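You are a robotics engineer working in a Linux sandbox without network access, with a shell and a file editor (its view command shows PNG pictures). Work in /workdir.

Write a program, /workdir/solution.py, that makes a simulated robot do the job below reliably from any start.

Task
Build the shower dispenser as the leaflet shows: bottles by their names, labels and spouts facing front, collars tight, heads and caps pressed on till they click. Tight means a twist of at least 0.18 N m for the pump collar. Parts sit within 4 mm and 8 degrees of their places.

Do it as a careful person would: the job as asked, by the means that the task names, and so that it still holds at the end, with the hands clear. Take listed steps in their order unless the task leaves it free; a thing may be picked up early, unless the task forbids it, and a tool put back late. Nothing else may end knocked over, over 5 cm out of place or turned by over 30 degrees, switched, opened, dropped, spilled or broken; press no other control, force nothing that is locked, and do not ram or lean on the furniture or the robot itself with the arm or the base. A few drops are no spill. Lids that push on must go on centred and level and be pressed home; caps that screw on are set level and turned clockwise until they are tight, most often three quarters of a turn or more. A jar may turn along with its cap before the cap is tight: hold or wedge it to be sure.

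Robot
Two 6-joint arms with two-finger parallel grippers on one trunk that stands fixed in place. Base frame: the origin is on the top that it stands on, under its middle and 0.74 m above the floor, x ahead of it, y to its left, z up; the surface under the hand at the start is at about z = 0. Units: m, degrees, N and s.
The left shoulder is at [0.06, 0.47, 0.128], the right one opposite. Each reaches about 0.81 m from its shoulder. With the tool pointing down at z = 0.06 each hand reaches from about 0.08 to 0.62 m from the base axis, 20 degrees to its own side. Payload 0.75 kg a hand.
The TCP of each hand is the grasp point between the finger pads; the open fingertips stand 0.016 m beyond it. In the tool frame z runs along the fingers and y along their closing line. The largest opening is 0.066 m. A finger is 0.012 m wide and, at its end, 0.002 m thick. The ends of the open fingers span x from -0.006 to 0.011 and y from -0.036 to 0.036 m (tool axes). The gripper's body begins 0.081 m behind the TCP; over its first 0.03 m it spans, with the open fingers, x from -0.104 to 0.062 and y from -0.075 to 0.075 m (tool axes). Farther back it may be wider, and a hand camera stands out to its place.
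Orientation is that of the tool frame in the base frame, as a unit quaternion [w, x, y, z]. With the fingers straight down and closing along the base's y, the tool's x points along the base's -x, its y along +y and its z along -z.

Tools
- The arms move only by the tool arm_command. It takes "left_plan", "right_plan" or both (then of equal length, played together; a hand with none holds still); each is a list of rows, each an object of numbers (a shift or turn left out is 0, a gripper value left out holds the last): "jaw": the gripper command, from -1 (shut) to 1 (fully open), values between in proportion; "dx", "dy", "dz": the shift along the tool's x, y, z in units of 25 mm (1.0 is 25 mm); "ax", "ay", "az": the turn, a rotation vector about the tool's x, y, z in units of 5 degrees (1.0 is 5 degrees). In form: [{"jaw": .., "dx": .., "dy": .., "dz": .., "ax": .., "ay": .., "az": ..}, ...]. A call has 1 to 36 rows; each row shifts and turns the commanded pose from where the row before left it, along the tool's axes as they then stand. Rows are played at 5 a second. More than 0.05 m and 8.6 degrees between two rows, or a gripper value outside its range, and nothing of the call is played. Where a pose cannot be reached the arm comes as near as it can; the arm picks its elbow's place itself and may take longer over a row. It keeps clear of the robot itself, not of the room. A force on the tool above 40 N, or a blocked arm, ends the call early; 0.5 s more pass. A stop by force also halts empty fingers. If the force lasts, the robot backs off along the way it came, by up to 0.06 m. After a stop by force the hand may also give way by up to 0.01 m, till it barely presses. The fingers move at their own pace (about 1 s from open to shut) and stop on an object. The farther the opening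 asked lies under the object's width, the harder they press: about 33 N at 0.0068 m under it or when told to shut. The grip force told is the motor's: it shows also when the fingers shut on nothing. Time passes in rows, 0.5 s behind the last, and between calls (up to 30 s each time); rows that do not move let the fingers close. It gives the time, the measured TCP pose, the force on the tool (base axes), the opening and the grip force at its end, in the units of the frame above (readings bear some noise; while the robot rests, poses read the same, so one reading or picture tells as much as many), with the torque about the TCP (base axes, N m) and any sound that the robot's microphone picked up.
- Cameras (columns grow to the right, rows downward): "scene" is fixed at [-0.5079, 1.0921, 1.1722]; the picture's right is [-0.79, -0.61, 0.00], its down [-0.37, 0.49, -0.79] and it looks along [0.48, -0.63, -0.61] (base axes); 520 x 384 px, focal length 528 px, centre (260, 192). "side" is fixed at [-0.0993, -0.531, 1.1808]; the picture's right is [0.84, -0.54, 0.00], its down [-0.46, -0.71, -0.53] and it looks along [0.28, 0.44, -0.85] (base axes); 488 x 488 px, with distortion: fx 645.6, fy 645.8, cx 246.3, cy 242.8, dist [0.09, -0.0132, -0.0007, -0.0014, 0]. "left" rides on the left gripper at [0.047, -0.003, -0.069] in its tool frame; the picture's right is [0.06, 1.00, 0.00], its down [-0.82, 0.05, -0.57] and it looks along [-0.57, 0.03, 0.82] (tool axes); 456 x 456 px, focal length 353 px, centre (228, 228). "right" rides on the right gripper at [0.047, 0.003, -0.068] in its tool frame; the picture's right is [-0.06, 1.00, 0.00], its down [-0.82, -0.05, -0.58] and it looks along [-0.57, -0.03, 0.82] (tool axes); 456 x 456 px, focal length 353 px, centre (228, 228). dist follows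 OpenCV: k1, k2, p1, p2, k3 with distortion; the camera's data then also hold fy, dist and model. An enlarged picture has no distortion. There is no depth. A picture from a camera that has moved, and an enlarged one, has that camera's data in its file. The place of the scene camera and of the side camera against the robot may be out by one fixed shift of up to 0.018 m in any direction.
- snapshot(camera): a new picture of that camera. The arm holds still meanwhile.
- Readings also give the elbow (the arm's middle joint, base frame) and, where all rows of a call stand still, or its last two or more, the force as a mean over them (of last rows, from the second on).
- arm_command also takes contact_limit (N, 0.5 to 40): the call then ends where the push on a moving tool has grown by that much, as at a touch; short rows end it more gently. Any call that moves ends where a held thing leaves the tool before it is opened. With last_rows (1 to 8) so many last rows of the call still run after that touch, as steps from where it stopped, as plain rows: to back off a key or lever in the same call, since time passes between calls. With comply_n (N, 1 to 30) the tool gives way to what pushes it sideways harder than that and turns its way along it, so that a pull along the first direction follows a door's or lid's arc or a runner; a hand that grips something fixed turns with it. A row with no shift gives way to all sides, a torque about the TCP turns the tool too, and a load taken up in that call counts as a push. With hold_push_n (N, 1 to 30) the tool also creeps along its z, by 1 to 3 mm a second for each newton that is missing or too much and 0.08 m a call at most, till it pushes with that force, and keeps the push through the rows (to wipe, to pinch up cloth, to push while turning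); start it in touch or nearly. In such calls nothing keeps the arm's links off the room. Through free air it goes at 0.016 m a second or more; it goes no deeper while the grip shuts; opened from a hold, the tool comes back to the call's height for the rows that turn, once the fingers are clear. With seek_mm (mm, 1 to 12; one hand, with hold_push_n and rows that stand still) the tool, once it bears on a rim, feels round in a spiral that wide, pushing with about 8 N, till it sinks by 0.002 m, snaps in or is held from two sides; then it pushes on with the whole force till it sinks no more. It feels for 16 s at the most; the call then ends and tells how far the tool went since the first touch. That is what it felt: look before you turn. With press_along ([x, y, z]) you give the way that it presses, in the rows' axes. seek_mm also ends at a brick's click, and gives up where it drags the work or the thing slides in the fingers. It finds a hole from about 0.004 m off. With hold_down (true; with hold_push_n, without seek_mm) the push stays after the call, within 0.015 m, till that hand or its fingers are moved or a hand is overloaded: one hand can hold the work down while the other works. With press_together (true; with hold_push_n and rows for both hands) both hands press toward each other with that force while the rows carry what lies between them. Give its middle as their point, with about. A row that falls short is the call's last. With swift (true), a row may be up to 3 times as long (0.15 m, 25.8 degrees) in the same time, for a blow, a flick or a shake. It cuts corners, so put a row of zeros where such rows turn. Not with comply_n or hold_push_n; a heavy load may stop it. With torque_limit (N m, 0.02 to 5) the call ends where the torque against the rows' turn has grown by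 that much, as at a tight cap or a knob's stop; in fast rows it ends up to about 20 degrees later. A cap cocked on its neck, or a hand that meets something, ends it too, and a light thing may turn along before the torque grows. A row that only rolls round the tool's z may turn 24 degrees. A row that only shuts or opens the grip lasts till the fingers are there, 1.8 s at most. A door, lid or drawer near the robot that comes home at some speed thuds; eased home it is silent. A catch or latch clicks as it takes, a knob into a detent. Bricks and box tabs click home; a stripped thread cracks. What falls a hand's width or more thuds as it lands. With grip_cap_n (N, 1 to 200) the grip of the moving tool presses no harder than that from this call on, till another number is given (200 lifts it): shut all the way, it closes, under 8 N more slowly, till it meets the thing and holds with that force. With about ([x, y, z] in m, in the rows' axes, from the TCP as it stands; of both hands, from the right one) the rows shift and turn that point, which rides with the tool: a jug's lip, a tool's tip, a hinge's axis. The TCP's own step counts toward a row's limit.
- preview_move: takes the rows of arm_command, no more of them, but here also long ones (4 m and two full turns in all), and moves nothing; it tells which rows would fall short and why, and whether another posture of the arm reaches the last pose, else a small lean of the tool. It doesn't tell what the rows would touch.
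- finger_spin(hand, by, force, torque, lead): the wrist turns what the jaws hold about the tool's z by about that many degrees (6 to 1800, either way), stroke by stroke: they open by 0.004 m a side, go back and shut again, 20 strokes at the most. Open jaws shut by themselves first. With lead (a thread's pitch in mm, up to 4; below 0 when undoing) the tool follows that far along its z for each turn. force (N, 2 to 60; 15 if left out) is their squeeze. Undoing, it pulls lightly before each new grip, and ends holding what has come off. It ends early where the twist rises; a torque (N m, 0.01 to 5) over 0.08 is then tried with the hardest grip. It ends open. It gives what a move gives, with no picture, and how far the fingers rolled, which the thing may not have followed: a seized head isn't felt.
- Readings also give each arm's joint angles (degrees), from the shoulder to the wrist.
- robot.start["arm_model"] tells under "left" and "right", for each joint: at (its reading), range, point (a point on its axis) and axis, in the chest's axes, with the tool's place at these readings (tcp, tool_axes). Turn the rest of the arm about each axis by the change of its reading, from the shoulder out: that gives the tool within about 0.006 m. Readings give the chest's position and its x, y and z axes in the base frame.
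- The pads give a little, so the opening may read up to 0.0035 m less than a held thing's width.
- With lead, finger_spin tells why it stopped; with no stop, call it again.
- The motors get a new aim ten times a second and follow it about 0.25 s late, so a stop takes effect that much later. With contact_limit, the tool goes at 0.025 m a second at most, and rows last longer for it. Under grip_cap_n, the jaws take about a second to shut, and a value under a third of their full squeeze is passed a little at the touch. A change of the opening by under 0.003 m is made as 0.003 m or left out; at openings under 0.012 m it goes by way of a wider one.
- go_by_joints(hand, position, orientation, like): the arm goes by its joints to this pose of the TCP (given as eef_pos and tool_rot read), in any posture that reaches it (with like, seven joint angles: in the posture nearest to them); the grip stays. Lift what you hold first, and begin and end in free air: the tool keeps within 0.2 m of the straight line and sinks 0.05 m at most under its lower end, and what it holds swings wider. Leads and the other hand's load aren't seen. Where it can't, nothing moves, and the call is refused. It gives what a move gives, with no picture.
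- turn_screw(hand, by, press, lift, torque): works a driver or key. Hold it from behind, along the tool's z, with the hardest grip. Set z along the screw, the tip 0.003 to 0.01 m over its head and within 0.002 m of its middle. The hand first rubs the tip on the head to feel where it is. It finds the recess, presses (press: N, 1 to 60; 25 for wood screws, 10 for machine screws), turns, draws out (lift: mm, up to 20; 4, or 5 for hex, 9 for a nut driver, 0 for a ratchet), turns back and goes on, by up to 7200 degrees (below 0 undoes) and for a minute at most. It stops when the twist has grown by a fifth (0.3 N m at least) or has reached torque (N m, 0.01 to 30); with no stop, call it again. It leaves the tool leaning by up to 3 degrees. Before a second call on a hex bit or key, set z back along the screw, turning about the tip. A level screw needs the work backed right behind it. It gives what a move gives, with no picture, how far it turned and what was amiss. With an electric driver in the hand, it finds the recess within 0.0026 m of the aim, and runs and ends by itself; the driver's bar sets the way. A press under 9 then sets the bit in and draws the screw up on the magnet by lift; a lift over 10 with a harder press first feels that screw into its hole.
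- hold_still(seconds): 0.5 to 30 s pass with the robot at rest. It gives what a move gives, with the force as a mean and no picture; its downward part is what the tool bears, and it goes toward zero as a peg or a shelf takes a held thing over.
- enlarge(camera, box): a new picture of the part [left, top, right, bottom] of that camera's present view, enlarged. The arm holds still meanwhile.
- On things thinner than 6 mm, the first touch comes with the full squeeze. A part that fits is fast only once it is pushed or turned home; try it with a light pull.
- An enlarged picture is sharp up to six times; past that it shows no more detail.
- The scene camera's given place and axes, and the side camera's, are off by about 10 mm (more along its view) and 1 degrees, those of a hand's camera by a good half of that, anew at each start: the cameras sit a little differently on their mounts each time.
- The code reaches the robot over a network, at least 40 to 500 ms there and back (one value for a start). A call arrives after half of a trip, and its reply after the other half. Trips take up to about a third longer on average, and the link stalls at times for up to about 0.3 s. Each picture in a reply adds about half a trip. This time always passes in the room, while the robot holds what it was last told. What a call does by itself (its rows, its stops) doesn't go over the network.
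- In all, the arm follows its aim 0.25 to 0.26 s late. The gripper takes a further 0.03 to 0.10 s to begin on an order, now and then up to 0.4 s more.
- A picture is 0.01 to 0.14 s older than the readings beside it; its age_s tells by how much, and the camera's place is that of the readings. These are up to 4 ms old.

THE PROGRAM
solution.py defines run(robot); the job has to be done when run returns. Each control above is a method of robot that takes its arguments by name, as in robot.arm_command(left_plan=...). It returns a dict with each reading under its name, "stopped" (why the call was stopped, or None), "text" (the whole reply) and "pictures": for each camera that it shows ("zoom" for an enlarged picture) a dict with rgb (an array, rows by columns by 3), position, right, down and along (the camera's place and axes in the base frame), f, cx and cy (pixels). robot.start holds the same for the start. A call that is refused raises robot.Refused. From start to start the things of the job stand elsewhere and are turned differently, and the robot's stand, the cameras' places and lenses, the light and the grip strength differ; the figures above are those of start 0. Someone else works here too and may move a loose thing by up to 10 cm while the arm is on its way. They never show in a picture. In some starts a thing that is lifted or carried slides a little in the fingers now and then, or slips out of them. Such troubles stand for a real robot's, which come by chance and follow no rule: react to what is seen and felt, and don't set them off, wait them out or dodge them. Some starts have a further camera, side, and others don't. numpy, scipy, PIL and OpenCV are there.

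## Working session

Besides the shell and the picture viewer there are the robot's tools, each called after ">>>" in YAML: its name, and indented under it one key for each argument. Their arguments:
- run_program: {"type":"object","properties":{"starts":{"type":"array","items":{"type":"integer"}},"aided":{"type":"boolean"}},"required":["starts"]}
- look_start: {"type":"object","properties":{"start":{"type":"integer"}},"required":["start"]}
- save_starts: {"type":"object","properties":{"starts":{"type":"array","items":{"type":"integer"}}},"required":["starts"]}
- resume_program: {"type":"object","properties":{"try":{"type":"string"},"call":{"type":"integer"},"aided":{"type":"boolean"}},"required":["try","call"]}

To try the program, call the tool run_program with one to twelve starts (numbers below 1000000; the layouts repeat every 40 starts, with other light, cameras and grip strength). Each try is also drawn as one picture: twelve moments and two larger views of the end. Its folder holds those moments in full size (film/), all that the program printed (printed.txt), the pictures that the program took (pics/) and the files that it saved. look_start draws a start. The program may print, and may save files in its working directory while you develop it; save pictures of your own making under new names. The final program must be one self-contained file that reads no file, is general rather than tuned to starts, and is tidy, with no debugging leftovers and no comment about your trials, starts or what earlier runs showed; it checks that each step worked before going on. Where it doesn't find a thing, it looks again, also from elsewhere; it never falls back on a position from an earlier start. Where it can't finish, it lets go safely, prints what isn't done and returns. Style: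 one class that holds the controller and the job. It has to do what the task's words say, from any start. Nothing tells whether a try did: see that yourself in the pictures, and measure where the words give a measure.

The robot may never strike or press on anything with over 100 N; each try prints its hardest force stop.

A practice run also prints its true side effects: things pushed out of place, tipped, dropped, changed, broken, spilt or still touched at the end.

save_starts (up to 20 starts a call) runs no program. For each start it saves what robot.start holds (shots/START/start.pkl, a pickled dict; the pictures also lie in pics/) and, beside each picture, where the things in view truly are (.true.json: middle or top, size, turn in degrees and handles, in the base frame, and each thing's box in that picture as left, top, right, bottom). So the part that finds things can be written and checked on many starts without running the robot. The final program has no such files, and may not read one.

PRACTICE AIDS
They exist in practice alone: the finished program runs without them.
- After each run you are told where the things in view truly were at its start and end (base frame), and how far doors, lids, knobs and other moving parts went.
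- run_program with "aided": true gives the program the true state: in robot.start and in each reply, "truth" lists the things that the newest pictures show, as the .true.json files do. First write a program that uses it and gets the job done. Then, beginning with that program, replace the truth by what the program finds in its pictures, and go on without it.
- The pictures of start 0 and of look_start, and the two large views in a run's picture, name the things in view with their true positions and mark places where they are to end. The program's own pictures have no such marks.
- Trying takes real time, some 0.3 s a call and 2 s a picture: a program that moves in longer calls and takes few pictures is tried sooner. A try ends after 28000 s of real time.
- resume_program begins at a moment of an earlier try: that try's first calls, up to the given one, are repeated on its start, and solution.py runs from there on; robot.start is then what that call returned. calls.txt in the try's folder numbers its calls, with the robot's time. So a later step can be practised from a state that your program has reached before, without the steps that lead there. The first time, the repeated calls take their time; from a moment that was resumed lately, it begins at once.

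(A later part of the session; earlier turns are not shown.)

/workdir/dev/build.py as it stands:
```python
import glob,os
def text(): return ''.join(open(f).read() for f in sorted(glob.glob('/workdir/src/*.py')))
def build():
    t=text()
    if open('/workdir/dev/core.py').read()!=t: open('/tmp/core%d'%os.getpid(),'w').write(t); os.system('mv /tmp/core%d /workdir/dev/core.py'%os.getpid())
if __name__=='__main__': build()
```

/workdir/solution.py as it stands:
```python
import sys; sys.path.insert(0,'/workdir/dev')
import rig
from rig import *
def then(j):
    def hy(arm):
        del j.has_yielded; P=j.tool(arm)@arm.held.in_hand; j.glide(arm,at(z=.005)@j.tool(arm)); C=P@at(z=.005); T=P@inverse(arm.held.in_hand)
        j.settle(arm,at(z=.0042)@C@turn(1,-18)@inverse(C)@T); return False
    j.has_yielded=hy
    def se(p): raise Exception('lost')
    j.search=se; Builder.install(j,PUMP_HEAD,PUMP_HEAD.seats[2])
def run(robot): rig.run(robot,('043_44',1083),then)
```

```bash
cd /workdir && cp -r src src_048 && python3 dev/lint.py && wc -l src/*.py && cat dev/rig.py && cat dev/lg.sh
```

```text
unused globals []
unknown attrs [] unused methods []
unused locals spot {'score'}
unused locals tool {'self'}
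lines 2007 long []
    11 src/00_head.py
   167 src/10_geometry.py
   137 src/20_shapes.py
    58 src/22_parts.py
    50 src/24_kinds.py
   226 src/30_vision.py
   246 src/32_search.py
    87 src/35_motion.py
   163 src/37_planning.py
   862 src/40_job.py
  2007 total
"""development harness: call counting, checkpoints, logging (log.txt), marked shots"""
import pickle, sys, os, glob, time, traceback
import build; build.build()
from core import *
import core
np.set_printoptions(precision=4,suppress=True,linewidth=220)
KIND={k.name:k for k in STEPS+[PUMP_RACK,LEAFLET_STAND]}
TRUE={'drip grid':DRIP_GRID,'lock bar':LOCK_BAR,'shampoo dispenser bottle':SHAMPOO,'conditioner dispenser bottle':CONDITIONER,'shower gel dispenser bottle':SHOWER_GEL,'lock cap':LOCK_CAP,'soap pump':SOAP_PUMP,'pump collar':PUMP_COLLAR,'pump head':PUMP_HEAD}
START=int((os.getcwd().split('start')+['0'])[1].split('_')[0].split('/')[0] or 0)
LOG=[]; OUT=[sys.stdout]; JOB=[None]
def say(*a): print('#%d'%(JOB[0].robot.n if JOB[0] else 0),*a,file=OUT[0],flush=True)
def err(a,b): return np.r_[(a[:3,3]-b[:3,3])*1e3,untwist(a@inverse(b))[3:]*57.3].round(1)
def pos(P): return '(%.3f %.3f %.3f y%.0f t%.0f)'%(*P[:3,3],bearing(P[:,0]),tilt(P))
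def mark(v,form,pose):
    if hasattr(v,'slim'): v.slim.setdefault('marks',[]).append((form,inverse(v.pose)@pose))
def spy(name,iv,iform,ipose):
    f=getattr(core,name)
    def g(*a,**k):
        r=f(*a,**k); who=sys._getframe(1).f_code.co_name
        if JOB[0] and hasattr(Builder,who):
            v=a[iv][0] if isinstance(a[iv],list) else a[iv]; form=getattr(a[iform],'form',a[iform]); mark(v,form,r.pose)
            say('  ',who,name,err(r.pose,a[ipose]),'q%.2f n%d'%(r.quality,r.count),'c%.2f'%r.cover if hasattr(r,'cover') else '')
        return r
    setattr(core,name,g)
_oh=core.overhang
def oh(*a):
    r=_oh(*a)
    if JOB[0] and abs(r)>.003: say('   OVERHANG %.3f'%r)
    return r
core.overhang=oh
_co=core.contrast
def co(*a):
    r=_co(*a)
    if JOB[0] and sys._getframe(1).f_code.co_name=='revisit': say('   contrast %.2f'%r)
    return r
core.contrast=co
spy('fit',0,1,2); spy('refit',0,1,2); spy('examine',0,1,2); spy('perched',0,1,2)
_if=core.in_fingers
def inf(v,k,T,H,*a):
    r=_if(v,k,T,H,*a)
    if a and JOB[0]: mark(v,k.form,r.pose); e=err(r.pose@at(z=k.tip),T@H@at(z=k.tip)); say('   seated',k.name.split()[-1],e,'q%.2f n%d'%(r.quality,r.count),'YIELD'*int(norm(e[:3])>5 or norm(e[3:5])>10))
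    return r
core.in_fingers=inf
class Proxy:
    def __init__(s,robot,n=0): s.r=robot; s.n=n; s.start=robot.start; s.Refused=robot.Refused; s.truth=robot.start.get('truth')
    def __getattr__(s,k):
        f=getattr(s.r,k)
        def g(**kw):
            r=f(**kw); s.n+=1
            if r.get('truth'): s.truth=r['truth']
            if r.get('pictures'): s.pic=list(r['pictures'].values())[0]
            if r.get('heard'): say('  HEARD',r['heard'],k)
            if r.get('stopped') and 'torque_limit' not in kw: say('  STOP',r['stopped'][:110])
            if k=='arm_command' and 'short' in r['text']: say('  SHORT',[l for l in r['text'].split('\n') if 'short' in l][0][:200])
            return r
        return g
def slim(v):
    if not hasattr(v,'slim'): v.slim=dict(arm=v.arm.name,pic={**v.pic,'rgb':cv2.imencode('.jpg',np.ascontiguousarray(v.pic['rgb'][...,::-1]),[1,97,cv2.IMWRITE_JPEG_SAMPLING_FACTOR,cv2.IMWRITE_JPEG_SAMPLING_FACTOR_444])[1]},opening=v.opening,truth=v.truth,n=v.n)
    return v.slim
def fat(job,d):
    pic=dict(d['pic'])
    if pic['rgb'].ndim<3: pic['rgb']=cv2.imdecode(pic['rgb'],1)[...,::-1]
    v=make_view([a for a in job.arms if a.name==d['arm']][0],pic,d['opening']); v.pic=pic; v.truth=d['truth']; v.n=d['n']; v.slim=d; return v
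class Rig(Builder):
    def __init__(s,robot):
        super().__init__(Proxy(robot)); s.shots=[]; s.views=[]; JOB[0]=s
    def note(s,r):
        super().note(r); LOG.append(dict(call=s.robot.n,t=r['time'],**{a.name:dict(q=a.q,c=a.command,b=a.bias,T=s.tool(a)[:3,3],w=a.opening,F=r[a.name+'_ft_force']+r[a.name+'_ft_torque']) for a in s.arms}))
    def look(s,arm):
        v=super().look(arm); v.pic=s.robot.pic; v.truth=s.robot.truth; v.n=s.robot.n; s.shots.append(slim(v)); return v
    def prepare(s):
        if s.parts: return
        V=s.views=super().prepare(); say('base',pos(s.base),*[calibrate(a,s.base).round(1) for a in s.arms]); s.save('cal',True); s.views=[]; return V
    def take_stock(s,V):
        if s.parts: return
        super().take_stock(V); say('stock',*[p.kind.name[-6:]+('LOST' if p.lost else pos(p.pose)) for p in s.parts])
    def set_aside(s,part):
        if not s.seated(): super().set_aside(part)
    def check_labels(s):
        if len(s.seated())<5: super().check_labels()
    def install(s,kind,seat):
        say('INSTALL',kind.name,'%.2f'%seat[1,3],'t%.0f'%s.reading['time']); s.save('%d'%s.robot.n); super().install(kind,seat)
    def find_base(s,arm):
        say(' SEARCH base'); super().find_base(arm); say(' found',pos(s.base))
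    def search(s,part):
        say(' SEARCH',part.kind.name); s.save('%d'%s.robot.n); super().search(part); say(' found',pos(part.pose))
    def plan(s,part,goal):
        r=super().plan(part,goal); h=r[0]; say(' plan',h.arm.name,h.heading,h.lean,'%.2f'%h.cost,h.q.round().astype(int),'' if r[2] is goal else 'RELAY '+pos(r[2])); return r
    def check_grip(s,arm,v):
        p=arm.held; o=p.in_hand; super().check_grip(arm,v); T=s.tool(arm); mark(v,p.kind.form,T@p.in_hand); c=at(z=p.kind.tip+.005); e=err(p.in_hand@c,o@c)
        say('   grip',e,'q%.2f'%best_fit(v,p.kind.form,[],T@p.in_hand,(1e-4,)*3+(.1,)*3).quality,'w%.4f'%arm.opening,'SLID'*int(abs(e).max()>3))
    def lower(s,arm,goal,top,bottom):
        e=err(s.tool(arm),goal); h=super().lower(arm,goal,top,bottom); say('   lower',e[:3],'->',err(s.tool(arm),goal),'BLOCKED'*int(h>bottom+.003)); return h
    def push(s,arm,home,*a):
        n=s.robot.n; super().push(arm,home,*a); say('   push',s.robot.n-n,err(s.tool(arm),home),s.reading[arm.name+'_ft_force'])
    def settle(s,arm,*a):
        r=super().settle(arm,*a)
        if not r: say('   settle BLOCKED',err(s.tool(arm),a[0]))
        return r
    def preview(s,arm,P):
        t=super().preview(arm,P)
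        if 'short' in t and len(P)!=8: say('   WAY REFUSED',len(P),t[:150])
        return t
    def study(s,part):
        r=super().study(part); say('   STUDY',r); return r
    def wiggle(s,arm,goal,b):
        n=s.robot.n; h=super().wiggle(arm,goal,b)
        if s.robot.n>n: say('   WIGGLE',s.robot.n-n,err(s.tool(arm),goal))
        return h
    def landing(s,*a):
        r=super().landing(*a); say('   LANDING',pos(r)); return r
    def attempt(s,step,*a):
        def f(*a):
            try: return step(*a)
            except (RuntimeError,s.robot.Refused) as e: say(' TROUBLE',e); raise
        return super().attempt(f,*a)
    def spin(s,arm,*a):
        t=super().spin(arm,*a); s.tw.append('%.0f:%.2f'%(arm.q[5],t)+'S'*bool(s.reading['stopped'])); return t
    def stroke(s,arm):
        s.tw=['w%.4f'%arm.opening]; r=super().stroke(arm); say('   stroke',*s.tw,'w%.4f'%arm.opening,r); return r
    def save(s,name,views=False):
        d={k:v for k,v in s.__dict__.items() if k not in('robot','views','shots')}; d['views']=[slim(v) for v in s.views if views]; d['n']=s.robot.n
        d['reading']={k:v for k,v in s.reading.items() if k!='pictures'}; pickle.dump(d,open(name+'.ck','wb'))
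    def dump(s): pickle.dump(LOG,open('log.pkl','wb')); pickle.dump(s.shots,open('shots.pkl','wb')); s.save('end')
def load(f,robot=None):
    d=pickle.load(open(f,'rb')); s=Rig.__new__(Rig); s.__dict__.update(d); s.shots=[]; s.views=[fat(s,v) for v in d['views']]
    s.fixtures=[(MAST,np.eye(4))]+[(ARM_FOOT,at(*a.shoulder[:2])) for a in s.arms]
    for p in s.parts:
        p.kind=KIND[p.kind.name]
        if hasattr(p,'fast'): p.done=p.fast; p.proud=0
        if p.seat is not None: p.seat=min(p.kind.seats,key=lambda x:apart(x,p.seat))
    if robot: s.robot=Proxy(robot,d['n']); JOB[0]=s
    return s
def verdict(T):
    """worst deviations from the finished dispenser (relative to the bar)"""
    if not T: return ''
    T=[t for t in T if t['name'] in TRUE]; bar=[t for t in T if t['name']=='lock bar']
    if not bar: return 'no bar'
    y0=(bar[0]['yaw']+180)%180-90; B=at(*bar[0]['centre'][:2],0,y0); bad=[]; worst=[0,0]
    for t in T:
        k=TRUE[t['name']]; c=k.form.bounds.mean(0); d=min(norm(apply(B@x,c)-t['centre']) for x in k.seats)*1e3
        a=max(abs((t['yaw']+90-y0+k.period/2)%k.period-k.period/2)*(k.period>90),t['tilt']); worst=np.maximum(worst,[d,a])
        if d>3.5 or a>6: bad.append('%s %.0fmm %.0fdeg'%(k.name,d,a))
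    return '%d seen, worst %.1f mm %.0f deg; '%(len(T),*worst)+('OK' if not bad else 'BAD(%d) '%len(bad)+', '.join(bad[:3]))
def rundir(r): return glob.glob('/workdir/runs/'+r+'*')[0] if '_' not in r else '/workdir/runs/'+r.replace('_','_start')
def run(robot,ck=None,then=None):
    OUT[0]=open('log.txt','w'); t0=time.time(); j=load(rundir(ck[0])+'/%s.ck'%ck[1],robot) if ck else Rig(robot)
    try: (then or Rig.build)(j); j.withdraw(); say('DONE'); print('DONE')
    except RuntimeError as e: say('FAILED',e); print('FAILED',e)
    except Exception: say('CRASH',traceback.format_exc()); print('CRASH')
    finally: j.robot.snapshot(camera='scene'); say('VERDICT',verdict(j.robot.truth)); print(verdict(j.robot.truth)); j.dump(); say('real %.0f cpu %.0f'%(time.time()-t0,time.process_time()))
def draw(v,sh,M,z=2,im=None,col=(0,255,0),others=(),gamma=1):
    if im is None: im=cv2.resize((255*(v.pic['rgb'][...,::-1]/255.)**gamma).astype(np.uint8),None,fx=z,fy=z,interpolation=cv2.INTER_CUBIC)
    if sh is not None:
        for p in visible_edges(v,sh,M,others).where: cv2.circle(im,tuple(np.round(((p+.5)*z-.5)*16).astype(int).tolist()),14,col,-1,cv2.LINE_AA,4)
    return im
def sheet(ims,cols,f='/workdir/view/a.png'):
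    ims=list(ims)
    while len(ims)%cols: ims.append(0*ims[0])
    cv2.imwrite(f,np.vstack([np.hstack(ims[i:i+cols]) for i in range(0,len(ims),cols)]))
def sub(f,*pairs):
    f=glob.glob('/workdir/src/'+f+'*')[0]; s=open(f).read()
    for a,b in zip(pairs[::2],pairs[1::2]):
        assert s.count(a)==1,(s.count(a),a); s=s.replace(a,b)
    open(f,'w').write(s)
def swap(f,a,b,new):
    f=glob.glob('/workdir/src/'+f+'*')[0]; s=open(f).read(); i=s.index(a); j=s.index(b,i+1); open(f,'w').write(s[:i]+new+s[j:])
#!/bin/bash
# lg.sh RUN : notable lines
for d in /workdir/runs/$1_start${2:-*}; do echo "== $(basename $d)"; grep -E "TROUBLE|VERDICT|SEARCH|found|BLOCKED|SLID|RELAY|LANDING|STOP|SHORT|HEARD|FAILED|DONE|CRASH|Error|real" $d/log.txt | grep -vE "HEARD snap|STOP.*(torque|twist)" | cut -c1-${W:-140} | head -${N:-14}; done
```

```bash
cd /workdir && printf "import sys; sys.path.insert(0,'/workdir/dev')\nfrom rig import run\n" > solution.py && df -h /workdir | tail -1 && free -m
```

```text
/dev/vda        252G  8.8G   73G  11% /
               total        used        free      shared  buff/cache   available
Mem:            3984         387        3511          13         344        3597
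Swap:              0           0           0
```

>>> run_program:
  starts: [84,98,59,60,61,62,63,65,66,67]
  aided: true

```text
start 84: the program ran to its end; ended at 2184 s after 1253 calls; force stops 0; side effects: none; picture: runs/048_start84/film.png
truly, at the start (base frame, m): lock bar middle [0.261, 0.38, 0.004], turned -92.0 degrees; drip grid middle [0.005, 0.242, 0.007], turned -161.0 degrees; shampoo dispenser bottle middle [0.347, 0.355, 0.056], turned -101.0 degrees; soap pump middle [0.421, -0.157, 0.074], turned -117.0 degrees; conditioner dispenser bottle middle [0.349, 0.451, 0.056], turned -115.0 degrees; soap pump middle [0.398, -0.202, 0.074], turned -117.0 degrees; shower gel dispenser bottle middle [0.349, 0.17, 0.056], turned -32.0 degrees; soap pump middle [0.375, -0.246, 0.074], turned -117.0 degrees; pump collar middle [0.334, -0.062, 0.008], turned -26.0 degrees; pump head middle [0.091, 0.034, 0.009], turned 28.0 degrees; pump collar middle [0.265, -0.152, 0.008], turned -108.0 degrees; pump head middle [0.186, -0.147, 0.009], turned -148.0 degrees; pump collar middle [0.275, -0.228, 0.008], turned -83.0 degrees; pump head middle [0.058, -0.143, 0.009], turned -63.0 degrees; lock cap middle [0.087, 0.116, 0.008], turned -57.0 degrees; lock cap middle [0.139, -0.078, 0.008], turned 60.0 degrees
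truly, at the end (base frame, m): lock bar middle [0.25, 0.1, 0.115], turned -90.0 degrees; drip grid middle [0.194, 0.1, 0.029], turned -90.0 degrees; shampoo dispenser bottle middle [0.25, 0.172, 0.078], turned -91.0 degrees; soap pump middle [0.249, 0.173, 0.1], turned -78.0 degrees; conditioner dispenser bottle middle [0.25, 0.1, 0.078], turned -92.0 degrees; soap pump middle [0.249, 0.1, 0.1], turned -61.0 degrees; shower gel dispenser bottle middle [0.25, 0.028, 0.078], turned -92.0 degrees; soap pump middle [0.25, 0.028, 0.1], turned -77.0 degrees; pump collar middle [0.25, 0.172, 0.131], turned -65.0 degrees; pump head middle [0.235, 0.173, 0.162], turned -90.0 degrees; pump collar middle [0.25, 0.1, 0.131], turned 163.0 degrees; pump head middle [0.234, 0.1, 0.162], turned -90.0 degrees; pump collar middle [0.25, 0.028, 0.131], turned -46.0 degrees; pump head middle [0.235, 0.028, 0.162], turned -90.0 degrees; lock cap middle [0.25, 0.213, 0.127], turned -26.0 degrees; lock cap middle [0.25, -0.013, 0.127], turned 44.0 degrees
DONE
16 seen, worst 1.4 mm 2 deg; OK

start 98: the program ran to its end; ended at 2265 s after 1222 calls; force stops 0; side effects: none; picture: runs/048_start98/film.png
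truly, at the start (base frame, m): lock bar middle [0.454, 0.361, 0.004], turned 87.0 degrees; drip grid middle [0.007, 0.259, 0.007], turned -113.0 degrees; shampoo dispenser bottle middle [0.19, 0.31, 0.056], turned 89.0 degrees; soap pump middle [0.395, -0.071, 0.074], turned -103.0 degrees; conditioner dispenser bottle middle [0.354, 0.499, 0.056], turned -66.0 degrees; soap pump middle [0.384, -0.12, 0.074], turned -103.0 degrees; shower gel dispenser bottle middle [0.354, 0.279, 0.056], turned 153.0 degrees; soap pump middle [0.373, -0.168, 0.074], turned -103.0 degrees; pump collar middle [0.242, -0.095, 0.008], turned -98.0 degrees; pump head middle [0.149, -0.075, 0.009], turned -94.0 degrees; pump collar middle [0.255, -0.15, 0.008], turned -62.0 degrees; pump head middle [0.046, -0.105, 0.009], turned -102.0 degrees; pump collar middle [0.292, -0.255, 0.008], turned -70.0 degrees; pump head middle [0.153, -0.265, 0.009], turned -75.0 degrees; lock cap middle [0.058, 0.116, 0.008], turned -37.0 degrees; lock cap middle [0.091, 0.076, 0.008], turned -68.0 degrees
truly, at the end (base frame, m): lock bar middle [0.251, 0.099, 0.115], turned -90.0 degrees; drip grid middle [0.194, 0.099, 0.029], turned -90.0 degrees; shampoo dispenser bottle middle [0.25, 0.172, 0.078], turned -90.0 degrees; soap pump middle [0.25, 0.173, 0.1], turned 147.0 degrees; conditioner dispenser bottle middle [0.25, 0.1, 0.078], turned -92.0 degrees; soap pump middle [0.25, 0.1, 0.1], turned -105.0 degrees; shower gel dispenser bottle middle [0.25, 0.028, 0.078], turned -91.0 degrees; soap pump middle [0.25, 0.028, 0.1], turned -76.0 degrees; pump collar middle [0.25, 0.172, 0.131], turned 16.0 degrees; pump head middle [0.236, 0.173, 0.162], turned -91.0 degrees; pump collar middle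 [0.25, 0.1, 0.131], turned 50.0 degrees; pump head middle [0.236, 0.1, 0.162], turned -90.0 degrees; pump collar middle [0.25, 0.028, 0.131], turned -47.0 degrees; pump head middle [0.235, 0.028, 0.162], turned -90.0 degrees; lock cap middle [0.25, -0.013, 0.127], turned -16.0 degrees; lock cap middle [0.25, 0.213, 0.127], turned -129.0 degrees
DONE
16 seen, worst 2.2 mm 2 deg; OK

start 59: the program ran to its end; ended at 2380 s after 1236 calls; force stops 0; side effects: none; picture: runs/048_start59/film.png
truly, at the start (base frame, m): lock bar middle [0.268, 0.367, 0.004], turned -114.0 degrees; drip grid middle [0.481, 0.309, 0.007], turned 101.0 degrees; shampoo dispenser bottle middle [0.391, 0.365, 0.056], turned -127.0 degrees; soap pump middle [0.445, -0.095, 0.074], turned -75.0 degrees; conditioner dispenser bottle middle [0.319, 0.553, 0.056], turned 105.0 degrees; soap pump middle [0.458, -0.143, 0.074], turned -75.0 degrees; shower gel dispenser bottle middle [0.469, 0.144, 0.056], turned -85.0 degrees; soap pump middle [0.471, -0.191, 0.074], turned -75.0 degrees; pump collar middle [0.318, -0.158, 0.008], turned -108.0 degrees; pump head middle [0.17, -0.111, 0.009], turned 103.0 degrees; pump collar middle [0.316, -0.216, 0.008], turned -92.0 degrees; pump head middle [0.233, -0.216, 0.009], turned -78.0 degrees; pump collar middle [0.351, -0.303, 0.008], turned -175.0 degrees; pump head middle [0.262, -0.316, 0.009], turned -13.0 degrees; lock cap middle [0.096, 0.073, 0.008], turned -40.0 degrees; lock cap middle [0.171, 0.009, 0.008], turned -146.0 degrees
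truly, at the end (base frame, m): lock bar middle [0.3, 0.051, 0.115], turned -90.0 degrees; drip grid middle [0.245, 0.05, 0.029], turned -90.0 degrees; shampoo dispenser bottle middle [0.3, 0.122, 0.078], turned -92.0 degrees; soap pump middle [0.3, 0.122, 0.1], turned -47.0 degrees; conditioner dispenser bottle middle [0.3, 0.05, 0.078], turned -92.0 degrees; soap pump middle [0.3, 0.05, 0.1], turned -54.0 degrees; shower gel dispenser bottle middle [0.3, -0.022, 0.078], turned -92.0 degrees; soap pump middle [0.3, -0.021, 0.1], turned -46.0 degrees; pump collar middle [0.3, 0.122, 0.131], turned -161.0 degrees; pump head middle [0.285, 0.122, 0.162], turned -90.0 degrees; pump collar middle [0.3, 0.05, 0.131], turned 18.0 degrees; pump head middle [0.285, 0.05, 0.162], turned -90.0 degrees; pump collar middle [0.3, -0.022, 0.131], turned -163.0 degrees; pump head middle [0.286, -0.021, 0.162], turned -90.0 degrees; lock cap middle [0.3, -0.063, 0.127], turned 32.0 degrees; lock cap middle [0.3, 0.163, 0.127], turned -101.0 degrees
DONE
16 seen, worst 1.4 mm 2 deg; OK

start 60: the program ran to its end; ended at 2384 s after 1257 calls; force stops 0; side effects: none; picture: runs/048_start60/film.png
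truly, at the start (base frame, m): lock bar middle [0.236, 0.233, 0.004], turned -98.0 degrees; drip grid middle [0.071, 0.207, 0.007], turned -74.0 degrees; shampoo dispenser bottle middle [0.452, 0.127, 0.056], turned -99.0 degrees; soap pump middle [0.425, -0.193, 0.074], turned -71.0 degrees; conditioner dispenser bottle middle [0.326, 0.213, 0.056], turned -60.0 degrees; soap pump middle [0.441, -0.241, 0.074], turned -71.0 degrees; shower gel dispenser bottle middle [0.435, -0.022, 0.056], turned 35.0 degrees; soap pump middle [0.458, -0.288, 0.074], turned -71.0 degrees; pump collar middle [0.3, -0.241, 0.008], turned -178.0 degrees; pump head middle [0.158, -0.222, 0.009], turned -82.0 degrees; pump collar middle [0.285, -0.321, 0.008], turned -79.0 degrees; pump head middle [0.089, -0.302, 0.009], turned 3.0 degrees; pump collar middle [0.419, -0.415, 0.008], turned -116.0 degrees; pump head middle [0.198, -0.434, 0.009], turned 154.0 degrees; lock cap middle [0.167, -0.011, 0.008], turned -67.0 degrees; lock cap middle [0.189, -0.138, 0.008], turned -117.0 degrees
truly, at the end (base frame, m): lock bar middle [0.3, -0.049, 0.115], turned -90.0 degrees; drip grid middle [0.243, -0.049, 0.029], turned -90.0 degrees; shampoo dispenser bottle middle [0.3, 0.022, 0.078], turned -91.0 degrees; soap pump middle [0.3, 0.022, 0.1], turned -46.0 degrees; conditioner dispenser bottle middle [0.301, -0.049, 0.078], turned -90.0 degrees; soap pump middle [0.301, -0.05, 0.1], turned -56.0 degrees; shower gel dispenser bottle middle [0.301, -0.122, 0.078], turned -90.0 degrees; soap pump middle [0.3, -0.122, 0.1], turned 64.0 degrees; pump collar middle [0.3, 0.022, 0.131], turned -156.0 degrees; pump head middle [0.285, 0.022, 0.162], turned -90.0 degrees; pump collar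 middle [0.301, -0.049, 0.131], turned 98.0 degrees; pump head middle [0.286, -0.05, 0.162], turned -90.0 degrees; pump collar middle [0.301, -0.122, 0.131], turned -163.0 degrees; pump head middle [0.286, -0.122, 0.162], turned -90.0 degrees; lock cap middle [0.3, 0.063, 0.127], turned -54.0 degrees; lock cap middle [0.3, -0.163, 0.127], turned 18.0 degrees
Trying again: the fingers met something over the shampoo bottle
DONE
16 seen, worst 1.5 mm 1 deg; OK

start 61: the program ran to its end; ended at 2057 s after 1212 calls; force stops 0; side effects: none; picture: runs/048_start61/film.png
truly, at the start (base frame, m): lock bar middle [0.298, 0.22, 0.004], turned -91.0 degrees; drip grid middle [0.124, 0.261, 0.007], turned -36.0 degrees; shampoo dispenser bottle middle [0.392, 0.23, 0.056], turned -130.0 degrees; soap pump middle [0.395, -0.277, 0.074], turned -70.0 degrees; conditioner dispenser bottle middle [0.484, 0.318, 0.056], turned -73.0 degrees; soap pump middle [0.412, -0.324, 0.074], turned -70.0 degrees; shower gel dispenser bottle middle [0.437, 0.005, 0.056], turned -54.0 degrees; soap pump middle [0.429, -0.371, 0.074], turned -70.0 degrees; pump collar middle [0.421, -0.114, 0.008], turned -56.0 degrees; pump head middle [0.096, -0.14, 0.009], turned -97.0 degrees; pump collar middle [0.287, -0.274, 0.008], turned -60.0 degrees; pump head middle [0.141, -0.292, 0.009], turned -52.0 degrees; pump collar middle [0.301, -0.401, 0.008], turned -60.0 degrees; pump head middle [0.207, -0.44, 0.009], turned -51.0 degrees; lock cap middle [0.138, -0.035, 0.008], turned -90.0 degrees; lock cap middle [0.134, -0.082, 0.008], turned -96.0 degrees
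truly, at the end (base frame, m): lock bar middle [0.3, -0.051, 0.115], turned 89.0 degrees; drip grid middle [0.244, -0.049, 0.029], turned -90.0 degrees; shampoo dispenser bottle middle [0.3, 0.022, 0.078], turned -92.0 degrees; conditioner dispenser bottle middle [0.3, -0.05, 0.078], turned -91.0 degrees; soap pump middle [0.3, -0.05, 0.1], turned -31.0 degrees; shower gel dispenser bottle middle [0.301, -0.122, 0.078], turned -90.0 degrees; soap pump middle [0.3, -0.123, 0.1], turned -30.0 degrees; pump collar middle [0.3, 0.022, 0.131], turned -19.0 degrees; pump head middle [0.285, 0.023, 0.162], turned -91.0 degrees; pump collar middle [0.3, -0.05, 0.131], turned -128.0 degrees; pump head middle [0.285, -0.05, 0.162], turned -90.0 degrees; pump collar middle [0.301, -0.122, 0.131], turned -52.0 degrees; pump head middle [0.285, -0.123, 0.162], turned -90.0 degrees; lock cap middle [0.3, 0.063, 0.127], turned 0.0 degrees; lock cap middle [0.3, -0.163, 0.127], turned -125.0 degrees; pump stand middle [0.412, -0.324, 0.054], turned -70.0 degrees
Trying again: the lock bar slipped out of the fingers
DONE
15 seen, worst 2.5 mm 1 deg; OK

start 62: the program ran to its end; ended at 2346 s after 1235 calls; force stops 0; side effects: none; picture: runs/048_start62/film.png
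truly, at the start (base frame, m): lock bar middle [0.301, 0.319, 0.004], turned -96.0 degrees; drip grid middle [0.111, 0.261, 0.007], turned 123.0 degrees; shampoo dispenser bottle middle [0.383, 0.287, 0.056], turned -83.0 degrees; soap pump middle [0.454, -0.249, 0.074], turned -76.0 degrees; conditioner dispenser bottle middle [0.456, 0.349, 0.056], turned -84.0 degrees; soap pump middle [0.466, -0.297, 0.074], turned -76.0 degrees; shower gel dispenser bottle middle [0.387, 0.14, 0.056], turned -80.0 degrees; soap pump middle [0.478, -0.346, 0.074], turned -76.0 degrees; pump collar middle [0.409, -0.084, 0.008], turned -93.0 degrees; pump head middle [0.322, -0.173, 0.009], turned -83.0 degrees; pump collar middle [0.323, -0.241, 0.008], turned -71.0 degrees; pump head middle [0.21, -0.283, 0.009], turned 120.0 degrees; pump collar middle [0.365, -0.329, 0.008], turned -71.0 degrees; pump head middle [0.256, -0.386, 0.009], turned -99.0 degrees; lock cap middle [0.187, -0.012, 0.008], turned -117.0 degrees; lock cap middle [0.079, -0.052, 0.008], turned 61.0 degrees
truly, at the end (base frame, m): lock bar middle [0.3, 0.001, 0.115], turned 90.0 degrees; drip grid middle [0.244, 0.0, 0.029], turned 90.0 degrees; shampoo dispenser bottle middle [0.3, 0.072, 0.078], turned -92.0 degrees; soap pump middle [0.3, 0.072, 0.1], turned -45.0 degrees; conditioner dispenser bottle middle [0.3, 0.0, 0.078], turned -91.0 degrees; soap pump middle [0.3, -0.001, 0.1], turned -34.0 degrees; shower gel dispenser bottle middle [0.301, -0.072, 0.078], turned -90.0 degrees; soap pump middle [0.3, -0.072, 0.1], turned 91.0 degrees; pump collar middle [0.3, 0.072, 0.131], turned -172.0 degrees; pump head middle [0.286, 0.072, 0.162], turned -90.0 degrees; pump collar middle [0.3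, 0.0, 0.131], turned -50.0 degrees; pump head middle [0.285, -0.001, 0.162], turned -90.0 degrees; pump collar middle [0.301, -0.072, 0.131], turned -138.0 degrees; pump head middle [0.286, -0.072, 0.162], turned -90.0 degrees; lock cap middle [0.3, 0.113, 0.127], turned -42.0 degrees; lock cap middle [0.3, -0.113, 0.127], turned 105.0 degrees
DONE
16 seen, worst 2.0 mm 2 deg; OK

start 63: the program ran to its end; ended at 2524 s after 1226 calls; force stops 0; side effects: none; picture: runs/048_start63/film.png
truly, at the start (base frame, m): lock bar middle [0.475, 0.378, 0.004], turned 92.0 degrees; drip grid middle [0.068, 0.235, 0.007], turned -121.0 degrees; shampoo dispenser bottle middle [0.283, 0.369, 0.056], turned -94.0 degrees; soap pump middle [0.413, -0.061, 0.074], turned -80.0 degrees; conditioner dispenser bottle middle [0.354, 0.605, 0.056], turned 159.0 degrees; soap pump middle [0.422, -0.11, 0.074], turned -80.0 degrees; shower gel dispenser bottle middle [0.382, 0.255, 0.056], turned -91.0 degrees; soap pump middle [0.43, -0.159, 0.074], turned -80.0 degrees; pump collar middle [0.409, 0.042, 0.008], turned -78.0 degrees; pump head middle [0.133, -0.03, 0.009], turned -95.0 degrees; pump collar middle [0.321, -0.11, 0.008], turned -103.0 degrees; pump head middle [0.206, -0.115, 0.009], turned -61.0 degrees; pump collar middle [0.321, -0.172, 0.008], turned -75.0 degrees; pump head middle [0.109, -0.152, 0.009], turned -93.0 degrees; lock cap middle [0.155, 0.216, 0.008], turned -94.0 degrees; lock cap middle [0.131, 0.059, 0.008], turned 88.0 degrees
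truly, at the end (base frame, m): lock bar middle [0.3, 0.149, 0.115], turned 90.0 degrees; drip grid middle [0.245, 0.15, 0.029], turned -90.0 degrees; shampoo dispenser bottle middle [0.3, 0.222, 0.078], turned -92.0 degrees; soap pump middle [0.3, 0.222, 0.1], turned -165.0 degrees; conditioner dispenser bottle middle [0.3, 0.15, 0.078], turned -92.0 degrees; soap pump middle [0.3, 0.15, 0.1], turned -48.0 degrees; shower gel dispenser bottle middle [0.3, 0.078, 0.078], turned -91.0 degrees; soap pump middle [0.3, 0.078, 0.1], turned -63.0 degrees; pump collar middle [0.3, 0.222, 0.131], turned 124.0 degrees; pump head middle [0.286, 0.222, 0.162], turned -91.0 degrees; pump collar middle [0.3, 0.15, 0.131], turned -128.0 degrees; pump head middle [0.286, 0.15, 0.162], turned -90.0 degrees; pump collar middle [0.3, 0.078, 0.131], turned 53.0 degrees; pump head middle [0.285, 0.078, 0.162], turned -91.0 degrees; lock cap middle [0.3, 0.263, 0.127], turned -16.0 degrees; lock cap middle [0.3, 0.037, 0.127], turned 133.0 degrees
DONE
16 seen, worst 1.4 mm 2 deg; OK

start 65: the program ran to its end; ended at 2162 s after 1170 calls; force stops 0; side effects: none; picture: runs/048_start65/film.png
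truly, at the start (base frame, m): lock bar middle [0.105, 0.214, 0.004], turned 114.0 degrees; drip grid middle [0.306, 0.252, 0.007], turned 71.0 degrees; shampoo dispenser bottle middle [0.422, 0.207, 0.056], turned 67.0 degrees; soap pump middle [0.46, -0.274, 0.074], turned -116.0 degrees; conditioner dispenser bottle middle [0.366, 0.395, 0.056], turned -77.0 degrees; soap pump middle [0.438, -0.319, 0.074], turned -116.0 degrees; shower gel dispenser bottle middle [0.412, -0.018, 0.056], turned -125.0 degrees; soap pump middle [0.416, -0.364, 0.074], turned -116.0 degrees; pump collar middle [0.383, -0.131, 0.008], turned -72.0 degrees; pump head middle [0.147, -0.14, 0.009], turned -74.0 degrees; pump collar middle [0.306, -0.288, 0.008], turned -116.0 degrees; pump head middle [0.104, -0.205, 0.009], turned -59.0 degrees; pump collar middle [0.293, -0.359, 0.008], turned -95.0 degrees; pump head middle [0.208, -0.423, 0.009], turned 29.0 degrees; lock cap middle [0.187, -0.046, 0.008], turned -153.0 degrees; lock cap middle [0.126, -0.077, 0.008], turned -77.0 degrees
truly, at the end (base frame, m): lock bar middle [0.301, -0.05, 0.115], turned 90.0 degrees; drip grid middle [0.244, -0.05, 0.029], turned -90.0 degrees; shampoo dispenser bottle middle [0.3, 0.022, 0.078], turned -92.0 degrees; soap pump middle [0.3, 0.022, 0.1], turned -72.0 degrees; conditioner dispenser bottle middle [0.299, -0.049, 0.078], turned -90.0 degrees; soap pump middle [0.3, -0.049, 0.1], turned -86.0 degrees; shower gel dispenser bottle middle [0.3, -0.122, 0.078], turned -92.0 degrees; soap pump middle [0.3, -0.122, 0.1], turned -122.0 degrees; pump collar middle [0.3, 0.022, 0.131], turned 174.0 degrees; pump head middle [0.285, 0.022, 0.162], turned -90.0 degrees; pump collar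 middle [0.299, -0.049, 0.131], turned -87.0 degrees; pump head middle [0.285, -0.05, 0.162], turned -90.0 degrees; pump collar middle [0.3, -0.122, 0.131], turned -44.0 degrees; pump head middle [0.286, -0.123, 0.162], turned -90.0 degrees; lock cap middle [0.3, 0.063, 0.127], turned -27.0 degrees; lock cap middle [0.3, -0.163, 0.127], turned 163.0 degrees
DONE
16 seen, worst 2.3 mm 2 deg; OK

start 66: the program ran to its end; ended at 2348 s after 1200 calls; force stops 0; side effects: none; picture: runs/048_start66/film.png
truly, at the start (base frame, m): lock bar middle [0.206, 0.282, 0.004], turned 117.0 degrees; drip grid middle [0.549, 0.278, 0.007], turned 3.0 degrees; shampoo dispenser bottle middle [0.422, 0.167, 0.056], turned -64.0 degrees; soap pump middle [0.425, -0.131, 0.074], turned -111.0 degrees; conditioner dispenser bottle middle [0.419, 0.387, 0.056], turned 56.0 degrees; soap pump middle [0.407, -0.178, 0.074], turned -111.0 degrees; shower gel dispenser bottle middle [0.439, 0.075, 0.056], turned -106.0 degrees; soap pump middle [0.389, -0.225, 0.074], turned -111.0 degrees; pump collar middle [0.278, -0.201, 0.008], turned -107.0 degrees; pump head middle [0.051, -0.154, 0.009], turned -91.0 degrees; pump collar middle [0.249, -0.273, 0.008], turned -46.0 degrees; pump head middle [0.138, -0.251, 0.009], turned 113.0 degrees; pump collar middle [0.338, -0.32, 0.008], turned -120.0 degrees; pump head middle [0.147, -0.321, 0.009], turned -114.0 degrees; lock cap middle [0.112, 0.039, 0.008], turned -80.0 degrees; lock cap middle [0.139, -0.134, 0.008], turned -78.0 degrees
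truly, at the end (base frame, m): lock bar middle [0.249, 0.001, 0.115], turned 90.0 degrees; drip grid middle [0.194, 0.0, 0.029], turned -90.0 degrees; shampoo dispenser bottle middle [0.25, 0.072, 0.078], turned -92.0 degrees; conditioner dispenser bottle middle [0.25, 0.0, 0.078], turned -92.0 degrees; soap pump middle [0.25, 0.001, 0.1], turned -83.0 degrees; shower gel dispenser bottle middle [0.25, -0.072, 0.078], turned -91.0 degrees; soap pump middle [0.25, -0.071, 0.1], turned -22.0 degrees; pump collar middle [0.25, 0.072, 0.131], turned -71.0 degrees; pump head middle [0.235, 0.073, 0.162], turned -90.0 degrees; pump collar middle [0.25, 0.0, 0.131], turned -100.0 degrees; pump head middle [0.235, 0.0, 0.162], turned -90.0 degrees; pump collar middle [0.25, -0.072, 0.131], turned -82.0 degrees; pump head middle [0.235, -0.071, 0.162], turned -91.0 degrees; lock cap middle [0.25, 0.113, 0.127], turned 176.0 degrees; lock cap middle [0.25, -0.113, 0.127], turned -154.0 degrees; pump stand middle [0.407, -0.178, 0.054], turned -111.0 degrees
DONE
15 seen, worst 1.5 mm 2 deg; OK

start 67: the program ran to its end; ended at 2040 s after 1207 calls; force stops 0; side effects: none; picture: runs/048_start67/film.png
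truly, at the start (base frame, m): lock bar middle [0.269, 0.376, 0.004], turned -96.0 degrees; drip grid middle [-0.003, 0.165, 0.007], turned -79.0 degrees; shampoo dispenser bottle middle [0.455, 0.36, 0.056], turned 71.0 degrees; soap pump middle [0.458, -0.166, 0.074], turned -92.0 degrees; conditioner dispenser bottle middle [0.352, 0.48, 0.056], turned 139.0 degrees; soap pump middle [0.456, -0.216, 0.074], turned -92.0 degrees; shower gel dispenser bottle middle [0.474, 0.175, 0.056], turned 117.0 degrees; soap pump middle [0.455, -0.266, 0.074], turned -92.0 degrees; pump collar middle [0.403, -0.092, 0.008], turned -116.0 degrees; pump head middle [0.115, -0.079, 0.009], turned -130.0 degrees; pump collar middle [0.287, -0.151, 0.008], turned 47.0 degrees; pump head middle [0.089, -0.151, 0.009], turned -92.0 degrees; pump collar middle [0.265, -0.347, 0.008], turned 5.0 degrees; pump head middle [0.193, -0.31, 0.009], turned -85.0 degrees; lock cap middle [0.314, 0.223, 0.008], turned -32.0 degrees; lock cap middle [0.146, 0.031, 0.008], turned -116.0 degrees
truly, at the end (base frame, m): lock bar middle [0.301, 0.05, 0.115], turned -90.0 degrees; drip grid middle [0.244, 0.05, 0.029], turned -90.0 degrees; shampoo dispenser bottle middle [0.301, 0.121, 0.078], turned -90.0 degrees; soap pump middle [0.301, 0.121, 0.1], turned -45.0 degrees; conditioner dispenser bottle middle [0.3, 0.05, 0.078], turned -92.0 degrees; soap pump middle [0.301, 0.05, 0.1], turned -69.0 degrees; shower gel dispenser bottle middle [0.301, -0.023, 0.078], turned -90.0 degrees; soap pump middle [0.3, -0.022, 0.1], turned -45.0 degrees; pump collar middle [0.301, 0.121, 0.131], turned -98.0 degrees; pump head middle [0.286, 0.121, 0.162], turned -90.0 degrees; pump collar middle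 [0.3, 0.05, 0.131], turned 95.0 degrees; pump head middle [0.286, 0.05, 0.162], turned -90.0 degrees; pump collar middle [0.301, -0.023, 0.131], turned 163.0 degrees; pump head middle [0.286, -0.022, 0.162], turned -90.0 degrees; lock cap middle [0.3, 0.163, 0.127], turned 58.0 degrees; lock cap middle [0.3, -0.063, 0.127], turned -12.0 degrees
DONE
16 seen, worst 1.1 mm 2 deg; OK
```

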